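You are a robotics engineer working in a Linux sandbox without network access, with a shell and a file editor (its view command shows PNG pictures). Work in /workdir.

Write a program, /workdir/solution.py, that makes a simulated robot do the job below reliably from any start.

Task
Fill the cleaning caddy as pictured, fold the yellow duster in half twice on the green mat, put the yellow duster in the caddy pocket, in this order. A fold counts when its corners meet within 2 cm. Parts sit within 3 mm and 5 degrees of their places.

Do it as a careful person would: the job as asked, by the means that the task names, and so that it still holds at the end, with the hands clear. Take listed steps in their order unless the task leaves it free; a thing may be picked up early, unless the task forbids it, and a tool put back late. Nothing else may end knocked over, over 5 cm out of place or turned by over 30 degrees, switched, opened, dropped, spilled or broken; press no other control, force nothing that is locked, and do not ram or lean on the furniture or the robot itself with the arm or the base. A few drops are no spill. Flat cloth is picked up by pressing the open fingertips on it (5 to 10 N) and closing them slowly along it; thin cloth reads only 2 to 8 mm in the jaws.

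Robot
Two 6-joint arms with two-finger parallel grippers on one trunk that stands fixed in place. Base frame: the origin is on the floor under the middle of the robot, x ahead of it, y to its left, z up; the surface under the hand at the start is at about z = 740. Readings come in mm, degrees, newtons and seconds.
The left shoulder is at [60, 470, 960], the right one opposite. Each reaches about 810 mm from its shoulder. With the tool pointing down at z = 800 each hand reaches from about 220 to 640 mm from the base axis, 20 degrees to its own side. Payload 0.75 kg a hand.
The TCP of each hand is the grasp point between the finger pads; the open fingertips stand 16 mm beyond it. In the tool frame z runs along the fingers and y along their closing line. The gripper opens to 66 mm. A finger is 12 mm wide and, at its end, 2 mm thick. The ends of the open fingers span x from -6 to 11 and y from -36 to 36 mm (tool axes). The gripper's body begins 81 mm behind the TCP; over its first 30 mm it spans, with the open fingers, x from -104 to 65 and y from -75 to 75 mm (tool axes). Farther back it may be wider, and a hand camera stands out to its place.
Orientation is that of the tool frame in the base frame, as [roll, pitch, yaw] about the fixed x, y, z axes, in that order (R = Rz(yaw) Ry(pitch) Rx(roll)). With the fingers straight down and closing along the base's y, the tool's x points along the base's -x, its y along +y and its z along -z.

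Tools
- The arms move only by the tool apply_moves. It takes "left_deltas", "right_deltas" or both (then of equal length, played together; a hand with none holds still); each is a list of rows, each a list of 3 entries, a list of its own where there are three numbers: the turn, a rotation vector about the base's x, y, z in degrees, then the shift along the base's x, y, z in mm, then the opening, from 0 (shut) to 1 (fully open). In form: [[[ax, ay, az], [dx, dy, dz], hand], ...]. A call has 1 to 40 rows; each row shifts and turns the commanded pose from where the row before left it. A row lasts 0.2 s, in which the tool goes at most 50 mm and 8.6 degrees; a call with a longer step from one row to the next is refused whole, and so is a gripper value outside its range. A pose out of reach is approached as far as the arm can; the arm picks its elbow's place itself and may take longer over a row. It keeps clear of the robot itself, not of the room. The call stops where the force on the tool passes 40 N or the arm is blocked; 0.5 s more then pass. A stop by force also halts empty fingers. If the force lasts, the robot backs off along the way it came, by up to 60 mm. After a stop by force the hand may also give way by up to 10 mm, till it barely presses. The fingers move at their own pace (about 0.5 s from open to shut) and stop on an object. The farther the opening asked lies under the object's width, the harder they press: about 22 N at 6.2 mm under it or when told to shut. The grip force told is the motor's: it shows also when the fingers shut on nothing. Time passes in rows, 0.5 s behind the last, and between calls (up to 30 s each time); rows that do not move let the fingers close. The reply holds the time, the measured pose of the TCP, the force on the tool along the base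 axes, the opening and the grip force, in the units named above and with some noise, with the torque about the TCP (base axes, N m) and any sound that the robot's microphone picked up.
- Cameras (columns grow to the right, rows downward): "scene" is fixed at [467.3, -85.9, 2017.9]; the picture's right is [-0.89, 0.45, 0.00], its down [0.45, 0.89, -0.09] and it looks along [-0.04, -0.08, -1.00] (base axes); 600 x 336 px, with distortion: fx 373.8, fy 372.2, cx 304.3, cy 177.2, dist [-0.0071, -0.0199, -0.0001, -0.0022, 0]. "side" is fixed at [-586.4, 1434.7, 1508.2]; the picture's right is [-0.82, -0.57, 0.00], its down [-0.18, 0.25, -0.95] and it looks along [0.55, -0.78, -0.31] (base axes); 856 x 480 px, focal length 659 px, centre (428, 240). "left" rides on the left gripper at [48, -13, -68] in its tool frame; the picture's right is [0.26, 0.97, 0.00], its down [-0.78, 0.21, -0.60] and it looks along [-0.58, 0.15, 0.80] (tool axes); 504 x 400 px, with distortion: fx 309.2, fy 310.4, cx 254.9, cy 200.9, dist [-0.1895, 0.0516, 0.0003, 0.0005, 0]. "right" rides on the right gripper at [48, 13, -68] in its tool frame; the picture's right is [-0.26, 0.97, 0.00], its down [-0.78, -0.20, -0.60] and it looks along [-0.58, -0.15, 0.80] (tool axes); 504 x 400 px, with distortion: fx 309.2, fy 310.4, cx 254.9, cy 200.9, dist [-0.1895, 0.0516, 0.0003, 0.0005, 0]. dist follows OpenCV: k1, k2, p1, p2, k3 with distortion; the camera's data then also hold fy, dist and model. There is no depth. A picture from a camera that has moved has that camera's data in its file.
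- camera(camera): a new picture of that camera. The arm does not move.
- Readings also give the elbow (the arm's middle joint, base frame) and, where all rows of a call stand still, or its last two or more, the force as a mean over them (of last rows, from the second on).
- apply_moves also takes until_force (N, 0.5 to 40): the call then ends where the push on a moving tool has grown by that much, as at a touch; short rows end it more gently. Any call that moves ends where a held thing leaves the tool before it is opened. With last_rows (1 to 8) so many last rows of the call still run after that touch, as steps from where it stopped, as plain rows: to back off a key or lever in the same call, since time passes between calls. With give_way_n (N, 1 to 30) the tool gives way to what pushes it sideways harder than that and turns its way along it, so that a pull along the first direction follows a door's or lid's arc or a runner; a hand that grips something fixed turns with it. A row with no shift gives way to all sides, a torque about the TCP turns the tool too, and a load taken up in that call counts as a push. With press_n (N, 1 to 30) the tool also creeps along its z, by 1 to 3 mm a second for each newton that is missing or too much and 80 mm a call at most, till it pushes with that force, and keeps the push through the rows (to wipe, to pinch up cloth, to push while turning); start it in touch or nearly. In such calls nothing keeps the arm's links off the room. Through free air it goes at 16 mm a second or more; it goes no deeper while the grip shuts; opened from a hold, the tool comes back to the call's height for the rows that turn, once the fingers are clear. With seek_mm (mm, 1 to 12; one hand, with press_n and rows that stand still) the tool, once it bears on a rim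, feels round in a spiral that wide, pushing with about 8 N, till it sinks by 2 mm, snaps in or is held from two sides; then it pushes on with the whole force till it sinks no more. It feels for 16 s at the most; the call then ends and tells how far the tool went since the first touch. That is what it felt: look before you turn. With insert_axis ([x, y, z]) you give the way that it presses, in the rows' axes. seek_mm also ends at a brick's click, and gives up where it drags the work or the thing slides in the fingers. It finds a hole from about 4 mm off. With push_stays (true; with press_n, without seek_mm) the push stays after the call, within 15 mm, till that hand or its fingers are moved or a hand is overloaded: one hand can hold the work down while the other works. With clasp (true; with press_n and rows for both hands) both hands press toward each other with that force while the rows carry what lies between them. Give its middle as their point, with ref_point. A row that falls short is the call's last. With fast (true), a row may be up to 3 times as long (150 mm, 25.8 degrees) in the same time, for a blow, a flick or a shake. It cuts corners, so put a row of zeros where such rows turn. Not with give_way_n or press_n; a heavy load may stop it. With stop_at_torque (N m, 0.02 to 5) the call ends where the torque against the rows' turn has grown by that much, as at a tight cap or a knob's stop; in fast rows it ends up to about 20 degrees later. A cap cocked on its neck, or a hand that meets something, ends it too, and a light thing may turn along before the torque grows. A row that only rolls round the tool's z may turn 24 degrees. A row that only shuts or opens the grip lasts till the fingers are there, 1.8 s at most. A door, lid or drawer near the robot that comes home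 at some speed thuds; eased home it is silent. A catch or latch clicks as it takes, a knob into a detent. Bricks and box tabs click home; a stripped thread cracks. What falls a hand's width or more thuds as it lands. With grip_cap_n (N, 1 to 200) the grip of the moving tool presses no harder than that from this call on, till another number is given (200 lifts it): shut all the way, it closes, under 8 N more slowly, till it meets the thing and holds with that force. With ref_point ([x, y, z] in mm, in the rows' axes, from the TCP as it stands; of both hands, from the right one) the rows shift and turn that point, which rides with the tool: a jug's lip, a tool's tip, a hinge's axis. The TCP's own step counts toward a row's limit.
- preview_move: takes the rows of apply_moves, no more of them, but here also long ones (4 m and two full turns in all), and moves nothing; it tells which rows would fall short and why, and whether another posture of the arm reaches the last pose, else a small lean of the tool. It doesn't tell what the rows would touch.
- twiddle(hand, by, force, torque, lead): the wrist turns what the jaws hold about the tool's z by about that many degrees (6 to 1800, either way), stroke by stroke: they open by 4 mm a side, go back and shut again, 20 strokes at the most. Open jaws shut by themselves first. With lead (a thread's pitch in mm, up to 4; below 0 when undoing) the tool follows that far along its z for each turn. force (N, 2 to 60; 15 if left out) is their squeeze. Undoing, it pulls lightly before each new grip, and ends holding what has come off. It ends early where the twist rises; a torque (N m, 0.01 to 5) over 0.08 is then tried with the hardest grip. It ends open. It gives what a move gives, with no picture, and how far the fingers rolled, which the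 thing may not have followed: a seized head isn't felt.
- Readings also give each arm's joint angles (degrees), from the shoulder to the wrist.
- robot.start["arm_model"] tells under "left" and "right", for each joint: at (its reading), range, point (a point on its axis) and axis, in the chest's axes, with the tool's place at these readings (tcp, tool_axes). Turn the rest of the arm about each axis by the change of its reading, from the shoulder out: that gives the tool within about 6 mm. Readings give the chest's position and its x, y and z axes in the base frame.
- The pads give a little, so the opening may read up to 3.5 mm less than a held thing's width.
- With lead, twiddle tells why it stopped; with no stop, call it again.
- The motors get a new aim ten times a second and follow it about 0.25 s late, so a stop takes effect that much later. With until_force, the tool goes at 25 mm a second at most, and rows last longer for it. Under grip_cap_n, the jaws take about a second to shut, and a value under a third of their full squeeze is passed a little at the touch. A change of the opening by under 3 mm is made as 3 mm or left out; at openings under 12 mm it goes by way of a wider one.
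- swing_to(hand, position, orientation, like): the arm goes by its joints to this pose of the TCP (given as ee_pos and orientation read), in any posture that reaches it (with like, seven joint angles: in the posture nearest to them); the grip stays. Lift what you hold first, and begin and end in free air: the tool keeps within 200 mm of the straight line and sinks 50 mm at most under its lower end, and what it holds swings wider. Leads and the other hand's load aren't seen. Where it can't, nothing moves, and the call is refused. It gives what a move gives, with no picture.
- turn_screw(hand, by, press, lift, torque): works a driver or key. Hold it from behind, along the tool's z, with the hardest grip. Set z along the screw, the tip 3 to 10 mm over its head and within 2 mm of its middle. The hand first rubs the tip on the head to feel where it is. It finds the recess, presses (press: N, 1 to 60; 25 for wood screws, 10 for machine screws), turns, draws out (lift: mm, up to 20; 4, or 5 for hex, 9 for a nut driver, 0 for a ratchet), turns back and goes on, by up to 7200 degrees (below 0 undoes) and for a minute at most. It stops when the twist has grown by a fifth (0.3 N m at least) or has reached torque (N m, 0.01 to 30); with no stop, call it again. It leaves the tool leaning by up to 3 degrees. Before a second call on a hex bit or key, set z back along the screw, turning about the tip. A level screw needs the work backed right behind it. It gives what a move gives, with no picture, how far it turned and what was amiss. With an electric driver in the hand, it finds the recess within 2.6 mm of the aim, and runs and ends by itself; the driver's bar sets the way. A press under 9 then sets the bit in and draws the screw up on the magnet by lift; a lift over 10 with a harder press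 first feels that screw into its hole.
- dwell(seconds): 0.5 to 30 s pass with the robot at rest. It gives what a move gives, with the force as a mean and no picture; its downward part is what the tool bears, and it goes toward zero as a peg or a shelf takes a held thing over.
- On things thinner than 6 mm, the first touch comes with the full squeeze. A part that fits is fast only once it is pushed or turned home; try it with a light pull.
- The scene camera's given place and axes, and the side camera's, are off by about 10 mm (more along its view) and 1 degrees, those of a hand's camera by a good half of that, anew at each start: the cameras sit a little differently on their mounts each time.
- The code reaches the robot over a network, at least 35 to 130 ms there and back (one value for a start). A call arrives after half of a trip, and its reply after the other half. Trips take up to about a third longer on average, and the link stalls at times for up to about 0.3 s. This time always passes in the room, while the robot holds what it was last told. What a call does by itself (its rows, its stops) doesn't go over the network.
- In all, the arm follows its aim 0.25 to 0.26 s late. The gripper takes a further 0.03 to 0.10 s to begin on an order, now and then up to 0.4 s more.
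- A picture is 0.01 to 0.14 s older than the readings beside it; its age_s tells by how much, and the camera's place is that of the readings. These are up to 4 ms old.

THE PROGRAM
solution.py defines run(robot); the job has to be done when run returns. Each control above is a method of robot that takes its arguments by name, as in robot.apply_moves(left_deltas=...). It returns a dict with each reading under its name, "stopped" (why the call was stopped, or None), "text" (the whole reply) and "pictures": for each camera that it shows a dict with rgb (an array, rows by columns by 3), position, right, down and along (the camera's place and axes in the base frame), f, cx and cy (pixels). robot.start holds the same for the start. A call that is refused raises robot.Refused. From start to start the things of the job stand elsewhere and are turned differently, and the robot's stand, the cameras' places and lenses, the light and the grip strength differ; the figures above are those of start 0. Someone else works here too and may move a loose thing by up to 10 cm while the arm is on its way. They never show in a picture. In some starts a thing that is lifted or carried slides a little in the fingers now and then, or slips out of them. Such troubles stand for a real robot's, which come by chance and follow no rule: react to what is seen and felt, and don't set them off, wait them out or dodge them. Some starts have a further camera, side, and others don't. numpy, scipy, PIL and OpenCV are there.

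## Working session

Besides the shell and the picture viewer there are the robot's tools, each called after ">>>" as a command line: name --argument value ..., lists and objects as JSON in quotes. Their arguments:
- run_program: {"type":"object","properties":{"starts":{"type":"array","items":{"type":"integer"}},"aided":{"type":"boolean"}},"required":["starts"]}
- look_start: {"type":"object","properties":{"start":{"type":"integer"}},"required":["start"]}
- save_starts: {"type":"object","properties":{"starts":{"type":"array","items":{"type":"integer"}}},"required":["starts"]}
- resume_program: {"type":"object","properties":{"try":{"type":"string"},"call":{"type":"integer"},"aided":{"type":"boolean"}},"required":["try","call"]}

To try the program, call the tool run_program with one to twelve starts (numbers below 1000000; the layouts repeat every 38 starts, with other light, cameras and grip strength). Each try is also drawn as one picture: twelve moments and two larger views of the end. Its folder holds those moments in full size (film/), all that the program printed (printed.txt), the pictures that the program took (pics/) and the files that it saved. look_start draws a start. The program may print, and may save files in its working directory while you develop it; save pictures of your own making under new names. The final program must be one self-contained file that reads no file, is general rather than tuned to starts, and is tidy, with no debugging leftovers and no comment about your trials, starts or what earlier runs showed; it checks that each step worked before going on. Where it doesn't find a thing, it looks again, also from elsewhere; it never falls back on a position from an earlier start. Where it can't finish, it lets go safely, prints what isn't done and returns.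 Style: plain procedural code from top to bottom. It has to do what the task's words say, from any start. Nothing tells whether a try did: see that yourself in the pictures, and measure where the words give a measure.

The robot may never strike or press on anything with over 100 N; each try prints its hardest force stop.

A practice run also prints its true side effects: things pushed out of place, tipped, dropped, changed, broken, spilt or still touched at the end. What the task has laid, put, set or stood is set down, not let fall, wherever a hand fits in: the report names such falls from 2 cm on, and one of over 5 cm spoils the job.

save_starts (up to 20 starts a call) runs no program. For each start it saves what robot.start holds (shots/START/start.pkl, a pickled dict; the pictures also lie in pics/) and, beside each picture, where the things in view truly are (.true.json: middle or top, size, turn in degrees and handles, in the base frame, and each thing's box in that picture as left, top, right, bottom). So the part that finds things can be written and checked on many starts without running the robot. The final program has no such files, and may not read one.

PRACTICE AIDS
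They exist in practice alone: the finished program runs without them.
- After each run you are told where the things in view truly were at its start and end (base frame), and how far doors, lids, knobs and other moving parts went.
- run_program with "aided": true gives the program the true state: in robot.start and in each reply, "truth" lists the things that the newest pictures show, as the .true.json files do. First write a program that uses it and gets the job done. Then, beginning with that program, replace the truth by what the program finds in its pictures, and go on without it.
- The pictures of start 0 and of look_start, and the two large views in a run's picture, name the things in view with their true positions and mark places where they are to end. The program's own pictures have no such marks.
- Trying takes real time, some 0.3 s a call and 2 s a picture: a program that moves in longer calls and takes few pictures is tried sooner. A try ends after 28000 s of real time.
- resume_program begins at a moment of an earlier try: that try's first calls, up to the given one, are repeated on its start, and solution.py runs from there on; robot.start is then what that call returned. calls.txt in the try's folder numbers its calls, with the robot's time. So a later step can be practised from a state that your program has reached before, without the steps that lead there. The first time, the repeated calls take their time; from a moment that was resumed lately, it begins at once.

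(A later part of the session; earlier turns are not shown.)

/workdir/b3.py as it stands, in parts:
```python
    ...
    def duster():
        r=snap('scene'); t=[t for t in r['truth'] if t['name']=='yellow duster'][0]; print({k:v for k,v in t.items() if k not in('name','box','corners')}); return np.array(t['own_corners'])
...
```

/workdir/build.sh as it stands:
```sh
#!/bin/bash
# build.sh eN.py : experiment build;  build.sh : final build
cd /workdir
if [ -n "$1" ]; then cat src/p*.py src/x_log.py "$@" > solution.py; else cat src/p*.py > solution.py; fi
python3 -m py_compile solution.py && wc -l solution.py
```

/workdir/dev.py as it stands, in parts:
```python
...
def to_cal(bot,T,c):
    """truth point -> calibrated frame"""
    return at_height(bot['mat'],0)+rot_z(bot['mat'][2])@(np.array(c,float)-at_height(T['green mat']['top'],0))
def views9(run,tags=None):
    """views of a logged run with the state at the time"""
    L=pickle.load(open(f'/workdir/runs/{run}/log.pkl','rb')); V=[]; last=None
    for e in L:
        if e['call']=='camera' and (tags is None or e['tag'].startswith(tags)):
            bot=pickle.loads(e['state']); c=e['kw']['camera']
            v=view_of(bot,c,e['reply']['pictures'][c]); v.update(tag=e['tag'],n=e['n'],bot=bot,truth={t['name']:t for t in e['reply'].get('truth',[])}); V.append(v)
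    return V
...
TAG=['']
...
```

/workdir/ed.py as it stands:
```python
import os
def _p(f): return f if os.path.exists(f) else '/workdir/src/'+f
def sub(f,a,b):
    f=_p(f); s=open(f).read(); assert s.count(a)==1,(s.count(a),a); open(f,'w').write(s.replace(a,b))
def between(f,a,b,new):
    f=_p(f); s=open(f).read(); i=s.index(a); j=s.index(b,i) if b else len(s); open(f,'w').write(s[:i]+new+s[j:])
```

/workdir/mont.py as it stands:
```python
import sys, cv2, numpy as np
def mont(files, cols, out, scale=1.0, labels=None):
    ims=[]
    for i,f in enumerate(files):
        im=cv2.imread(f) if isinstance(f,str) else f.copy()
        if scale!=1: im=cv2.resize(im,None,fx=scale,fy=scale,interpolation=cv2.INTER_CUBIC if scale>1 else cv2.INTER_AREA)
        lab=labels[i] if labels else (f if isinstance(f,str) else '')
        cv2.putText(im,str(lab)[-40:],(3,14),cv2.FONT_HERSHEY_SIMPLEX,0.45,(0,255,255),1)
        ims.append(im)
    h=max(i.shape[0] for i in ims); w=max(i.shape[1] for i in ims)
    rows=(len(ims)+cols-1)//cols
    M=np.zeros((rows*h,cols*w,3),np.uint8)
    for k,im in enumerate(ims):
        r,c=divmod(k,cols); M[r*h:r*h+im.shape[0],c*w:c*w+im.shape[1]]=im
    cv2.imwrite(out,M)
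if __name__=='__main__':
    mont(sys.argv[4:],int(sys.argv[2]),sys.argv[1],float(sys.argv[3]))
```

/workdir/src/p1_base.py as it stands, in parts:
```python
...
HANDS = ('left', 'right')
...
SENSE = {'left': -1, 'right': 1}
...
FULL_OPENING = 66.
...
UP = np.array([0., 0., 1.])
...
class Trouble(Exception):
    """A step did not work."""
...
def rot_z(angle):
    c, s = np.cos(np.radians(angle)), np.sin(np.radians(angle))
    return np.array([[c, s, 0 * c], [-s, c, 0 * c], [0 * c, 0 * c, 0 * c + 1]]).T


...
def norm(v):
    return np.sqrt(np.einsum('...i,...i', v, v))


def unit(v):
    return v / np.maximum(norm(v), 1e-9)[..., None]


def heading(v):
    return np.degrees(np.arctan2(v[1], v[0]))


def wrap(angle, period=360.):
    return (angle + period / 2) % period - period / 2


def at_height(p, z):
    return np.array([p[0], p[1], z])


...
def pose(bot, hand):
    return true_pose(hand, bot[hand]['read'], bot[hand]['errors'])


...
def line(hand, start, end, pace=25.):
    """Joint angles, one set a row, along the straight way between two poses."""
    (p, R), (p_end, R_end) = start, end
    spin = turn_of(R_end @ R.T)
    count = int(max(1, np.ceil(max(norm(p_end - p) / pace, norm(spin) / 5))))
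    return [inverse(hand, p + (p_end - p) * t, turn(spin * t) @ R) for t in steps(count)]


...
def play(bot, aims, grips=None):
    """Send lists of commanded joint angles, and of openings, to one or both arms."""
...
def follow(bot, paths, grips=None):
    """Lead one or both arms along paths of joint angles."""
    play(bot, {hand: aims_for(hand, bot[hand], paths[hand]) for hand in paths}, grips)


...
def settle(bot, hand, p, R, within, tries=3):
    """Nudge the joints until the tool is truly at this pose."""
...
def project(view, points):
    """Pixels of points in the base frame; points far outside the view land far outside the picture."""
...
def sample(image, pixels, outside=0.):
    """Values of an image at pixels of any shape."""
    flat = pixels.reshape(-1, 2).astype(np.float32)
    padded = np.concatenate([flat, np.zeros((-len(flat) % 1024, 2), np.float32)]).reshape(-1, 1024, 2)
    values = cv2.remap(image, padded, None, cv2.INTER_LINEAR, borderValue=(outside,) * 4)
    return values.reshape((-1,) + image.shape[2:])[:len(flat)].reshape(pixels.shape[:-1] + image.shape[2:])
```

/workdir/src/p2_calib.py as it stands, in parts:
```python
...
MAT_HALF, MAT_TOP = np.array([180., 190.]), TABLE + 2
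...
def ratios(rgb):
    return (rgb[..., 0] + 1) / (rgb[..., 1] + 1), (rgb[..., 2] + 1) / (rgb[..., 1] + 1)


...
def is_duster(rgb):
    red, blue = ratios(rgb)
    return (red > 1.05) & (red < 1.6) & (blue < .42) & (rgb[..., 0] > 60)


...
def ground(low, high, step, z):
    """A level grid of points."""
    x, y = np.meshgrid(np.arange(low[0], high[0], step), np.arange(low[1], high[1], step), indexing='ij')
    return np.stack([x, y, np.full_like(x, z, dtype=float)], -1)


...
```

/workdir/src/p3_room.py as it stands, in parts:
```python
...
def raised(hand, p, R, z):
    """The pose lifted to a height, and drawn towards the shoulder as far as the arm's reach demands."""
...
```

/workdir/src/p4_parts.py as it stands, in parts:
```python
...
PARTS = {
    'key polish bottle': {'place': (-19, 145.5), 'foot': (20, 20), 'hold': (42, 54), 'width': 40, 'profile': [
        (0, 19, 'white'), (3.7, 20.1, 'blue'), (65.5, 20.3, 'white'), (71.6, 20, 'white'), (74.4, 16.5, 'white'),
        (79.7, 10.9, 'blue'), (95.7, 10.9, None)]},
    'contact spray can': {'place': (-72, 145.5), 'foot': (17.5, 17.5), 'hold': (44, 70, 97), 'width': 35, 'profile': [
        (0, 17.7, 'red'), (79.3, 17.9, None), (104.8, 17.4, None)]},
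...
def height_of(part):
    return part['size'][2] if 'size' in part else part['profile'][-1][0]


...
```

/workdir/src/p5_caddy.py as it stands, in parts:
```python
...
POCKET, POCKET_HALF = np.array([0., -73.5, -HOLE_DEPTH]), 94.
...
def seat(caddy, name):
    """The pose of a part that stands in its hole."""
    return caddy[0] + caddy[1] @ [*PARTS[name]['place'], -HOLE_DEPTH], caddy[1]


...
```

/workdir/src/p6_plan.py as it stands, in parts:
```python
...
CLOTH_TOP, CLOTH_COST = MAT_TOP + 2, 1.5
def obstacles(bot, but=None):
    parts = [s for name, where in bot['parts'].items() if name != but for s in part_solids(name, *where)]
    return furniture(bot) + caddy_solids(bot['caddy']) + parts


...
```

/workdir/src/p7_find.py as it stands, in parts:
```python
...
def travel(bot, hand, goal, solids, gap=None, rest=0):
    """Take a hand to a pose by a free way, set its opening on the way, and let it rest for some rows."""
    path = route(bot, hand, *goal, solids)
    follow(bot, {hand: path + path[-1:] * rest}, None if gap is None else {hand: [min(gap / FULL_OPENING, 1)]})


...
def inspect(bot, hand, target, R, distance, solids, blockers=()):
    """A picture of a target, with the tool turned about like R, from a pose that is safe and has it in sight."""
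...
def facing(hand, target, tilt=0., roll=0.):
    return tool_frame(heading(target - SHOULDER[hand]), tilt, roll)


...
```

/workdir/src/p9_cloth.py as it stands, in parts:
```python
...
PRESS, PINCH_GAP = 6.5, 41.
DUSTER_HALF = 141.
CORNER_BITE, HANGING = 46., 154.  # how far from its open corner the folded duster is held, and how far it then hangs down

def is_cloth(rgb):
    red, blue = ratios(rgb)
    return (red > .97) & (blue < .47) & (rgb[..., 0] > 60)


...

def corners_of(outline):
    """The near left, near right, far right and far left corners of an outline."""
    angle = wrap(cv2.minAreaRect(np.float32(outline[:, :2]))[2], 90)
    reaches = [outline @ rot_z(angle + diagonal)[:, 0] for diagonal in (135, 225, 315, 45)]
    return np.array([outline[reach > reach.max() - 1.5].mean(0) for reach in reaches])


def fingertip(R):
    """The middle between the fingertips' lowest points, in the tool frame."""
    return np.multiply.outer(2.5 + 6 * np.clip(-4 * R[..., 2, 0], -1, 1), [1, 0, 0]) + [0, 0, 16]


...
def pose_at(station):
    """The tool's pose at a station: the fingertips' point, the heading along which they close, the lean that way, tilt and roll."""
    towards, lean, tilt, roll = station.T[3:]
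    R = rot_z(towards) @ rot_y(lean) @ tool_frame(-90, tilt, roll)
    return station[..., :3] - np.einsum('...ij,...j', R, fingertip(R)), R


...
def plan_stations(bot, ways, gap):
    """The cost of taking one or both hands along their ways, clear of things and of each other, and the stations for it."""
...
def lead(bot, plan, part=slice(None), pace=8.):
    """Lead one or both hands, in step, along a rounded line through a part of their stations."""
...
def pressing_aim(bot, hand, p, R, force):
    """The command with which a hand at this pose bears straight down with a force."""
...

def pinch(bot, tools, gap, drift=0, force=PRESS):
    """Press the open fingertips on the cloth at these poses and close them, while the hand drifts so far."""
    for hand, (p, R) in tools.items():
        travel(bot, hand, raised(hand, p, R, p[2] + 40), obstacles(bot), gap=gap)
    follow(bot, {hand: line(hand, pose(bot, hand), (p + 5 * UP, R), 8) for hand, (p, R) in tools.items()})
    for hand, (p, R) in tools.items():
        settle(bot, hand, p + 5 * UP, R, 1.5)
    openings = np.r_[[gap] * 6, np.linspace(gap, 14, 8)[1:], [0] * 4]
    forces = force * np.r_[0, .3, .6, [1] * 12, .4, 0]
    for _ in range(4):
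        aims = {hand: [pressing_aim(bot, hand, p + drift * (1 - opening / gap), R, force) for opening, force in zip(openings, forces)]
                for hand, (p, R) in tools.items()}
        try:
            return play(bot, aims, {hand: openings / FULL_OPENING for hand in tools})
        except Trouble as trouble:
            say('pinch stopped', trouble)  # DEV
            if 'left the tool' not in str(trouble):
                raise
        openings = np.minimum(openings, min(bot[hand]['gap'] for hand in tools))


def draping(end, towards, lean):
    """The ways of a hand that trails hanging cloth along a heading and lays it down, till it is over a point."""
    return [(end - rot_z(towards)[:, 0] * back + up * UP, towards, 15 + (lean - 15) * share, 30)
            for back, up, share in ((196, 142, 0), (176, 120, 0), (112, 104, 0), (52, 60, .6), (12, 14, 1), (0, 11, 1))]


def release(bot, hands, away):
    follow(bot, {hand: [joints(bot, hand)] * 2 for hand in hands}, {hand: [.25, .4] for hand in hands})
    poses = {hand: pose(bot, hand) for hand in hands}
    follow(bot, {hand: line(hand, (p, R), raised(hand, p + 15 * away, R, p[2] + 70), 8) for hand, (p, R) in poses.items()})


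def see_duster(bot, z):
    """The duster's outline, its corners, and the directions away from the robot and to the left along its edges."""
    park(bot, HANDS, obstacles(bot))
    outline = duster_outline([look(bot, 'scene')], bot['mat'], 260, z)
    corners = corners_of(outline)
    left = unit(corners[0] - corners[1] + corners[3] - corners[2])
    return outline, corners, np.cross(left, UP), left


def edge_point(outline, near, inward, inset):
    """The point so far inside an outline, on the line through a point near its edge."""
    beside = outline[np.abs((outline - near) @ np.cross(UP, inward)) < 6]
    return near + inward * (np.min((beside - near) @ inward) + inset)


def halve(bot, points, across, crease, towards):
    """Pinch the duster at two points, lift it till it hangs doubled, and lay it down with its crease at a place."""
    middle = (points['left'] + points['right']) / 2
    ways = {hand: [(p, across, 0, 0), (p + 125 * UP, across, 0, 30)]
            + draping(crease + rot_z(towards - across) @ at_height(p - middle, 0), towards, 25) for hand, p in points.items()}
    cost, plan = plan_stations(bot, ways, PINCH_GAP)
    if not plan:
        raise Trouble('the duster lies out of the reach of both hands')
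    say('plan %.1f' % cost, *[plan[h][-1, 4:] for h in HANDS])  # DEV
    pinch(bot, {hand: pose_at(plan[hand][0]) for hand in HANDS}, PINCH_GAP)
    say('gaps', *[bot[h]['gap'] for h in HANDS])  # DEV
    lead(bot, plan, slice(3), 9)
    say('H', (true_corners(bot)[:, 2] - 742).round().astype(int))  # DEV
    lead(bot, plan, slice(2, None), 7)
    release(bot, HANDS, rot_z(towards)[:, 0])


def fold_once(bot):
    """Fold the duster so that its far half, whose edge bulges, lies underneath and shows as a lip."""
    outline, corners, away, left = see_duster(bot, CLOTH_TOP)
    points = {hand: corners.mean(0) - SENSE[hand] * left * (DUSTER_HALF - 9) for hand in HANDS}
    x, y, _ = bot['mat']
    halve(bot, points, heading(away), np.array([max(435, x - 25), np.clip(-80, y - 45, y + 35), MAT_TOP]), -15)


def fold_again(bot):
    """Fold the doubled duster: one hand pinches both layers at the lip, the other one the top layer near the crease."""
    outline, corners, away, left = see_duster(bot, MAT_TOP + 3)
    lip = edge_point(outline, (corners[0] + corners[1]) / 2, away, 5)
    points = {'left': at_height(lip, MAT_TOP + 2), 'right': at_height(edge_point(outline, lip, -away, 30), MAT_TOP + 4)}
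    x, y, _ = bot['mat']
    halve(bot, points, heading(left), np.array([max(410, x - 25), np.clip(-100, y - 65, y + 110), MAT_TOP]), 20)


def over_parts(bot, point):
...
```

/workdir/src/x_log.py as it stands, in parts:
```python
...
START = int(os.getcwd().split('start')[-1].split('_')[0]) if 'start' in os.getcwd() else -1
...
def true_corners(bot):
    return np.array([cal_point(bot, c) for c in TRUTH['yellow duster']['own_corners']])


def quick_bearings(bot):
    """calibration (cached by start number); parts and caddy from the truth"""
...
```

```bash
cd /workdir && python3 - <<'E'
from ed import *
f='p9_cloth.py'
between(f,'def is_cloth(rgb):','def corners_of(','''def cloth_in_view(bot):
    """A level grid of points over the table, and at which of them the scene camera sees the duster's yellow."""
    grid, view = ground((150, -750), (900, 400), 1., MAT_TOP + 3), look(bot, 'scene')
    rgb = sample(view['rgb'], project(view, grid))
    red, blue = ratios(rgb)
    yellow = (red > .97) & (blue < .47) & (rgb[..., 0] > 60)
    yellow &= rgb[..., 0] - rgb[..., 2] > .42 * np.percentile(np.r_[rgb[yellow, 0], 0], 70)
    mask = cv2.morphologyEx(np.uint8(yellow), cv2.MORPH_OPEN, np.ones((3, 3)))
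    return grid, cv2.morphologyEx(mask, cv2.MORPH_CLOSE, np.ones((15, 15)))


''')
sub(f,'def fingertip(R):','''def see_duster(bot):
    """Note the duster's outline, corners and size, and the directions away from the robot and to the left along its edges."""
    park(bot, HANDS, obstacles(bot))
    grid, mask = cloth_in_view(bot)
    contour = max(cv2.findContours(mask, cv2.RETR_EXTERNAL, cv2.CHAIN_APPROX_NONE)[0], key=cv2.contourArea, default=[])
    if len(contour) < 200:
        raise Trouble('the duster cannot be found')
    outline = grid[contour[:, 0, 1], contour[:, 0, 0]]
    corners = corners_of(outline)
    left = unit(corners[0] - corners[1] + corners[3] - corners[2])
    bot['duster'] = {'mask': mask, 'outline': outline, 'corners': corners, 'left': left, 'away': np.cross(left, UP),
                     'sides': norm(corners - np.roll(corners, 1, 0)), 'area': cv2.contourArea(contour)}
    say('seen', bot['duster']['sides'].round().astype(int), '%.3f' % (bot['duster']['area'] / 282 ** 2))  # DEV
    return bot['duster']


def fingertip(R):''')
between(f,'def pinch(bot','def draping(','''def pinch(bot, plan, gap, drift=np.zeros(7)):
    """Press the open fingertips on the cloth at their first stations and close them, while these change by a drift."""
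    tools = {hand: pose_at(plan[hand][0]) for hand in plan}
    for hand, (p, R) in tools.items():
        travel(bot, hand, raised(hand, p, R, p[2] + 40), obstacles(bot), gap=gap)
    follow(bot, {hand: line(hand, pose(bot, hand), (p + 5 * UP, R), 8) for hand, (p, R) in tools.items()})
    for hand, (p, R) in tools.items():
        settle(bot, hand, p + 5 * UP, R, 1.5)
    stray = np.sum(cloth_in_view(bot)[1] > cv2.dilate(bot['duster']['mask'], np.ones((13, 13))))
    say('stray', stray)  # DEV
    if stray > 500:
        raise Trouble('the duster is not where it was')
    openings = np.r_[[gap] * 6, np.linspace(gap, 14, 8)[1:], [0] * 4]
    forces = PRESS * np.r_[0, .3, .6, [1] * 12, .4, 0]
    for _ in range(4):
        aims = {hand: [pressing_aim(bot, hand, *pose_at(plan[hand][0] + drift * (1 - opening / gap)), force)
                       for opening, force in zip(openings, forces)] for hand in plan}
        try:
            play(bot, aims, {hand: openings / FULL_OPENING for hand in plan})
            break
        except Trouble as trouble:
            say('pinch stopped', trouble)  # DEV
            if 'left the tool' not in str(trouble):
                raise
        openings = np.minimum(openings, min(bot[hand]['gap'] for hand in plan))
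    say('gaps', *[bot[h]['gap'] for h in plan])  # DEV
    for hand in plan:
        plan[hand][0] += drift


def check_pinch(bot, hand, layers):
    """A pleat of each layer adds to the opening."""
    if not .2 + 1.1 * layers < bot[hand]['gap'] < 12:
        raise Trouble(f'the {hand} hand has not got hold of the duster')


''')
between(f,'def see_duster(bot, z):','def edge_point(','')
between(f,'def edge_point(','','''def edge_point(outline, near, inward, inset):
    """The point so far inside an outline, on the line through a point near its edge."""
    beside = outline[np.abs((outline - near) @ np.cross(UP, inward)) < 6]
    return near + inward * (np.min((beside - near) @ inward) + inset)


def halve(bot, points, layers, across, crease, towards):
    """Pinch the duster at two points, lift it till it hangs doubled, and lay it down with its crease at a place."""
    middle = (points['left'] + points['right']) / 2
    ways = {hand: [(p, across, 0, 0), (p + 125 * UP, across, 0, 30)]
            + draping(crease + rot_z(towards - across) @ at_height(p - middle, 0), towards, 25) for hand, p in points.items()}
    cost, plan = plan_stations(bot, ways, PINCH_GAP)
    if not plan:
        raise Trouble('the duster lies out of the reach of both hands')
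    say('plan %.1f' % cost, *[plan[h][-1, 4:] for h in HANDS])  # DEV
    pinch(bot, plan, PINCH_GAP)
    for hand in HANDS:
        check_pinch(bot, hand, layers[hand])
    lead(bot, plan, slice(3), 9)
    lead(bot, plan, slice(2, None), 7)
    release(bot, HANDS, rot_z(towards)[:, 0])


def fold_once(bot, duster):
    """Fold the duster so that its far half, whose edge bulges, lies underneath and shows as a lip."""
    middle, (x, y, _) = at_height(duster['corners'].mean(0), CLOTH_TOP), bot['mat']
    points = {hand: middle - SENSE[hand] * duster['left'] * (DUSTER_HALF - 9) for hand in HANDS}
    crease = np.array([max(435, x - 25), np.clip(-80, y - 45, y + 35), MAT_TOP])
    halve(bot, points, {'left': 1, 'right': 1}, heading(duster['away']), crease, -15)


def fold_again(bot, duster):
    """Fold the doubled duster: one hand pinches both layers at the lip, the other one the top layer near the crease."""
    lip, (x, y, _) = edge_point(duster['outline'], duster['corners'][:2].mean(0), duster['away'], 5), bot['mat']
    points = {'left': at_height(lip, MAT_TOP + 2), 'right': at_height(edge_point(duster['outline'], lip, -duster['away'], INSET[0]), MAT_TOP + 4)}
    crease = np.array([max(410, x - 25), np.clip(-100, y - 65, y + 110), MAT_TOP])
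    halve(bot, points, {'left': 2, 'right': 1}, heading(duster['left']), crease, 20)


def over_parts(bot, point):
    """A point, raised till the folded duster that hangs from it is clear of the parts."""
    tops = [p + R[:, 2] * height_of(PARTS[name]) for name, (p, R) in bot['parts'].items()]
    return at_height(point, max([point[2]] + [top[2] + HANGING + 25 - norm((top - point)[:2]) for top in tops]))


def plan_pocketing(bot, held, outward, gap):
    """Stations for pinching the folded duster's open corner, carrying it hanging and laying it along a diagonal of the pocket."""
    pocket, across, best = bot['caddy'][0] + bot['caddy'][1] @ POCKET, heading(outward), (np.inf, None)
    lifted = held - outward * 90 + (HANGING + 20) * UP
    lifting = [(held + outward * gap / 2, across, 6, 0), (held - outward * 25 + 70 * UP, across, 0, 30), (lifted, across, 0, 30)]
    for askew in (0, -12, 12):
        for diagonal, side in product((45, 135, 225, 315), (1, -1)):
            towards = heading(bot['caddy'][1][:, 0]) + diagonal + askew
            swing, along = wrap(towards + 90 * (1 - side) - across), rot_z(towards)[:, 0]
            laying = [(pocket + along * ahead + up * UP, across + swing, side * lean, 35) for ahead, up, lean in
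                      ((-102, 209, 0), (-100, 174, 0), (-93, 142, 10), (-40, 120, 15), (23, 65, 20), (52, 16, 25), (62, 9, 25))]
            carrying = [(over_parts(bot, lifted + (laying[0][0] - lifted) * share), across + swing * share, 0, 35)
                        for share in (.2, .4, .6, .8)]
            cost, plan = plan_stations(bot, {'right': lifting + carrying + laying}, gap)
            best = min(best, (cost + abs(swing) / 90 + 2 * (side < 0), plan), key=lambda option: option[0])
        if best[1]:
            return best[1]
    raise Trouble('the pocket is out of reach')


def put_in_pocket(bot, duster):
    """Carry the folded duster by all four corners, so that they stay together."""
    outward = unit(duster['left'] - duster['away'])
    reach = duster['outline'] @ outward
    apex = duster['outline'][reach > reach.max() - 12].mean(0)
    held, gap = at_height(apex + outward * (reach.max() - apex @ outward - BITE[0]), MAT_TOP + 3), BITE[0] + 10
    plan = plan_pocketing(bot, held, outward, gap)
    say('plan3', plan['right'][-1, 3:].round())  # DEV
    pinch(bot, plan, gap, np.r_[-outward * gap / 2, 0, BITE[1], 0, 0])
    check_pinch(bot, 'right', 2)
    lead(bot, plan, slice(2))
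    view = look(bot, 'right')
    under = at_height(held, MAT_TOP) + ground((-25, -12), (1, 13), 4., 0) @ rot_z(heading(outward)).T
    say('under %.2f' % is_duster(sample(view['rgb'], project(view, under))).mean(), (true_corners(bot)[:, 2] - 742).round())  # DEV
    lead(bot, plan, slice(1, 8), 10)
    lead(bot, plan, slice(7, None), 7)
    release(bot, ['right'], unit(at_height(plan['right'][-1] - plan['right'][-2], 0)))


INSET, BITE = [30], [46, 0]
''')
E
cat > x_cloth.py <<'E'
STARTS = [0, 2, 18, 23, 26, 33, 16, 5, 11, 17, 28, 10]


def result(bot, label, towards=0):
    T = true_corners(bot)
    D = (T - T[1]) @ rot_z(towards)
    say(label, D[:, 0].round().astype(int), D[:, 1].round().astype(int), 'max %.0f' % max(norm(a - b) for a in T for b in T))


def cloth_test(bot):
    quick_bearings(bot)
    bot['parts'] = {n: seat(bot['caddy'], n) for n in PARTS}
    TAG[0] = 'yellow duster 1'
    fold_once(bot, see_duster(bot))
    T = true_corners(bot)
    say('R1', ((T[3] - T[0]) @ rot_z(-15))[:2].round(), ((T[2] - T[1]) @ rot_z(-15))[:2].round())
    TAG[0] = 'yellow duster 2'
    fold_again(bot, see_duster(bot))
    result(bot, 'R2', 20)
    TAG[0] = 'yellow duster 3'
    put_in_pocket(bot, see_duster(bot))
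    result(bot, 'R3', 135)
    pocket = bot['caddy'][0] + bot['caddy'][1] @ POCKET
    inspect(bot, 'right', pocket, facing('right', pocket), 260, obstacles(bot))
    d = see_duster(bot)
    say('in', np.abs((d['outline'] - pocket) @ bot['caddy'][1]).max(0)[:2].round())
E
cat > e19.py <<'E'
def experiment(bot):
    k = STARTS.index(START)
    INSET[0], BITE[:] = (30, 37)[k % 2], ((46, 0), (46, 11), (54, 5))[k % 3]
    say('cfg', INSET, BITE)
    cloth_test(bot)
E
./build.sh x_cloth.py e19.py && cat > t_sd.py <<'E'
from dev import *
say=lambda *a:print(*a,end=' | ')
park=lambda *a:None
for d in sys.argv[1:]:
    for v in [v for v in views9(d,'yellow') if v['camera']=='scene']:
        look=lambda *a:v
        D=see_duster(v['bot'])
        if 'yellow duster' in v['truth'] and 'green mat' in v['truth'] and D['area']>60000:
            C=np.array([to_cal(v['bot'],v['truth'],c) for c in v['truth']['yellow duster']['own_corners']]); print('err',(D['corners']-C)[:,:2].mean(0).round(),end=' ')
    print()
E
python3 t_sd.py 033_start{25,63,101,139,6,44,82,120,24,62,100,138}
```

```text
2060 solution.pyTraceback (most recent call last):
  File "/workdir/t_sd.py", line 7, in <module>
    D=see_duster(v['bot'])
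  File "/workdir/src/p9_cloth.py", line 31, in see_duster
    park(bot, HANDS, obstacles(bot))
    ~~~~^^^^^^^^^^^^^^^^^^^^^^^^^^^^
  File "/workdir/src/p3_room.py", line 105, in park
    follow(bot, {hand: route(bot, hand, *parking_pose(hand), solids) for hand in hands})
    ~~~~~~^^^^^^^^^^^^^^^^^^^^^^^^^^^^^^^^^^^^^^^^^^^^^^^^^^^^^^^^^^^^^^^^^^^^^^^^^^^^^^
  File "/workdir/src/p1_base.py", line 260, in follow
    play(bot, {hand: aims_for(hand, bot[hand], paths[hand]) for hand in paths}, grips)
    ~~~~^^^^^^^^^^^^^^^^^^^^^^^^^^^^^^^^^^^^^^^^^^^^^^^^^^^^^^^^^^^^^^^^^^^^^^^^^^^^^^
  File "/workdir/src/p1_base.py", line 248, in play
    note_readings(bot, bot['robot'].apply_moves(**deltas))
                       ~~~^^^^^^^^^
KeyError: 'robot'
```

```bash
cd /workdir && sed -i 's/^from dev import \*/exec(open("dev.py").read())/' t_sd.py && python3 t_sd.py 033_start{25,63,101,139,6,44,82,120,24,62,100,138} | sed 's/seen //g; s/  */ /g'
```

```text
[277 275 278 274] 0.968 | err [ 1. -0.] [134 280 129 277] 0.482 | [129 132 132 131] 0.241 | 
[274 272 275 273] 0.967 | err [ 1. -1.] [132 275 127 275] 0.476 | [130 132 121 120] 0.221 | 
[274 272 274 272] 0.962 | err [ 0. -1.] [133 276 128 274] 0.476 | [131 121 133 129] 0.234 | 
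[276 273 275 272] 0.968 | err [ 0. -0.] [137 277 134 275] 0.486 | [133 138 128 132] 0.250 | 
[277 274 278 274] 0.972 | err [ 0. -1.] [137 278 136 279] 0.488 | [127 154 126 131] 0.252 | 
[277 274 276 273] 0.967 | err [ 0. -1.] [138 278 135 278] 0.487 | [136 131 136 129] 0.249 | 
[275 272 274 273] 0.962 | err [ 1. -0.] [131 277 129 273] 0.472 | [119 147 134 130] 0.244 | 
[278 275 278 275] 0.975 | err [ 1. -1.] [136 277 135 278] 0.487 | [130 145 120 132] 0.245 | 
[276 274 275 272] 0.966 | err [0. 0.] [134 274 135 271] 0.478 | [134 133 132 129] 0.247 | 
[276 272 275 272] 0.970 | err [0. 1.] [135 275 134 273] 0.483 | [125 139 128 131] 0.254 | 
[277 274 277 274] 0.976 | err [ 1. -0.] [137 276 135 276] 0.487 | [129 136 125 131] 0.241 | 
[275 273 276 272] 0.968 | err [ 0. -0.] [134 276 134 275] 0.482 | [136 130 136 128] 0.249 | 
```

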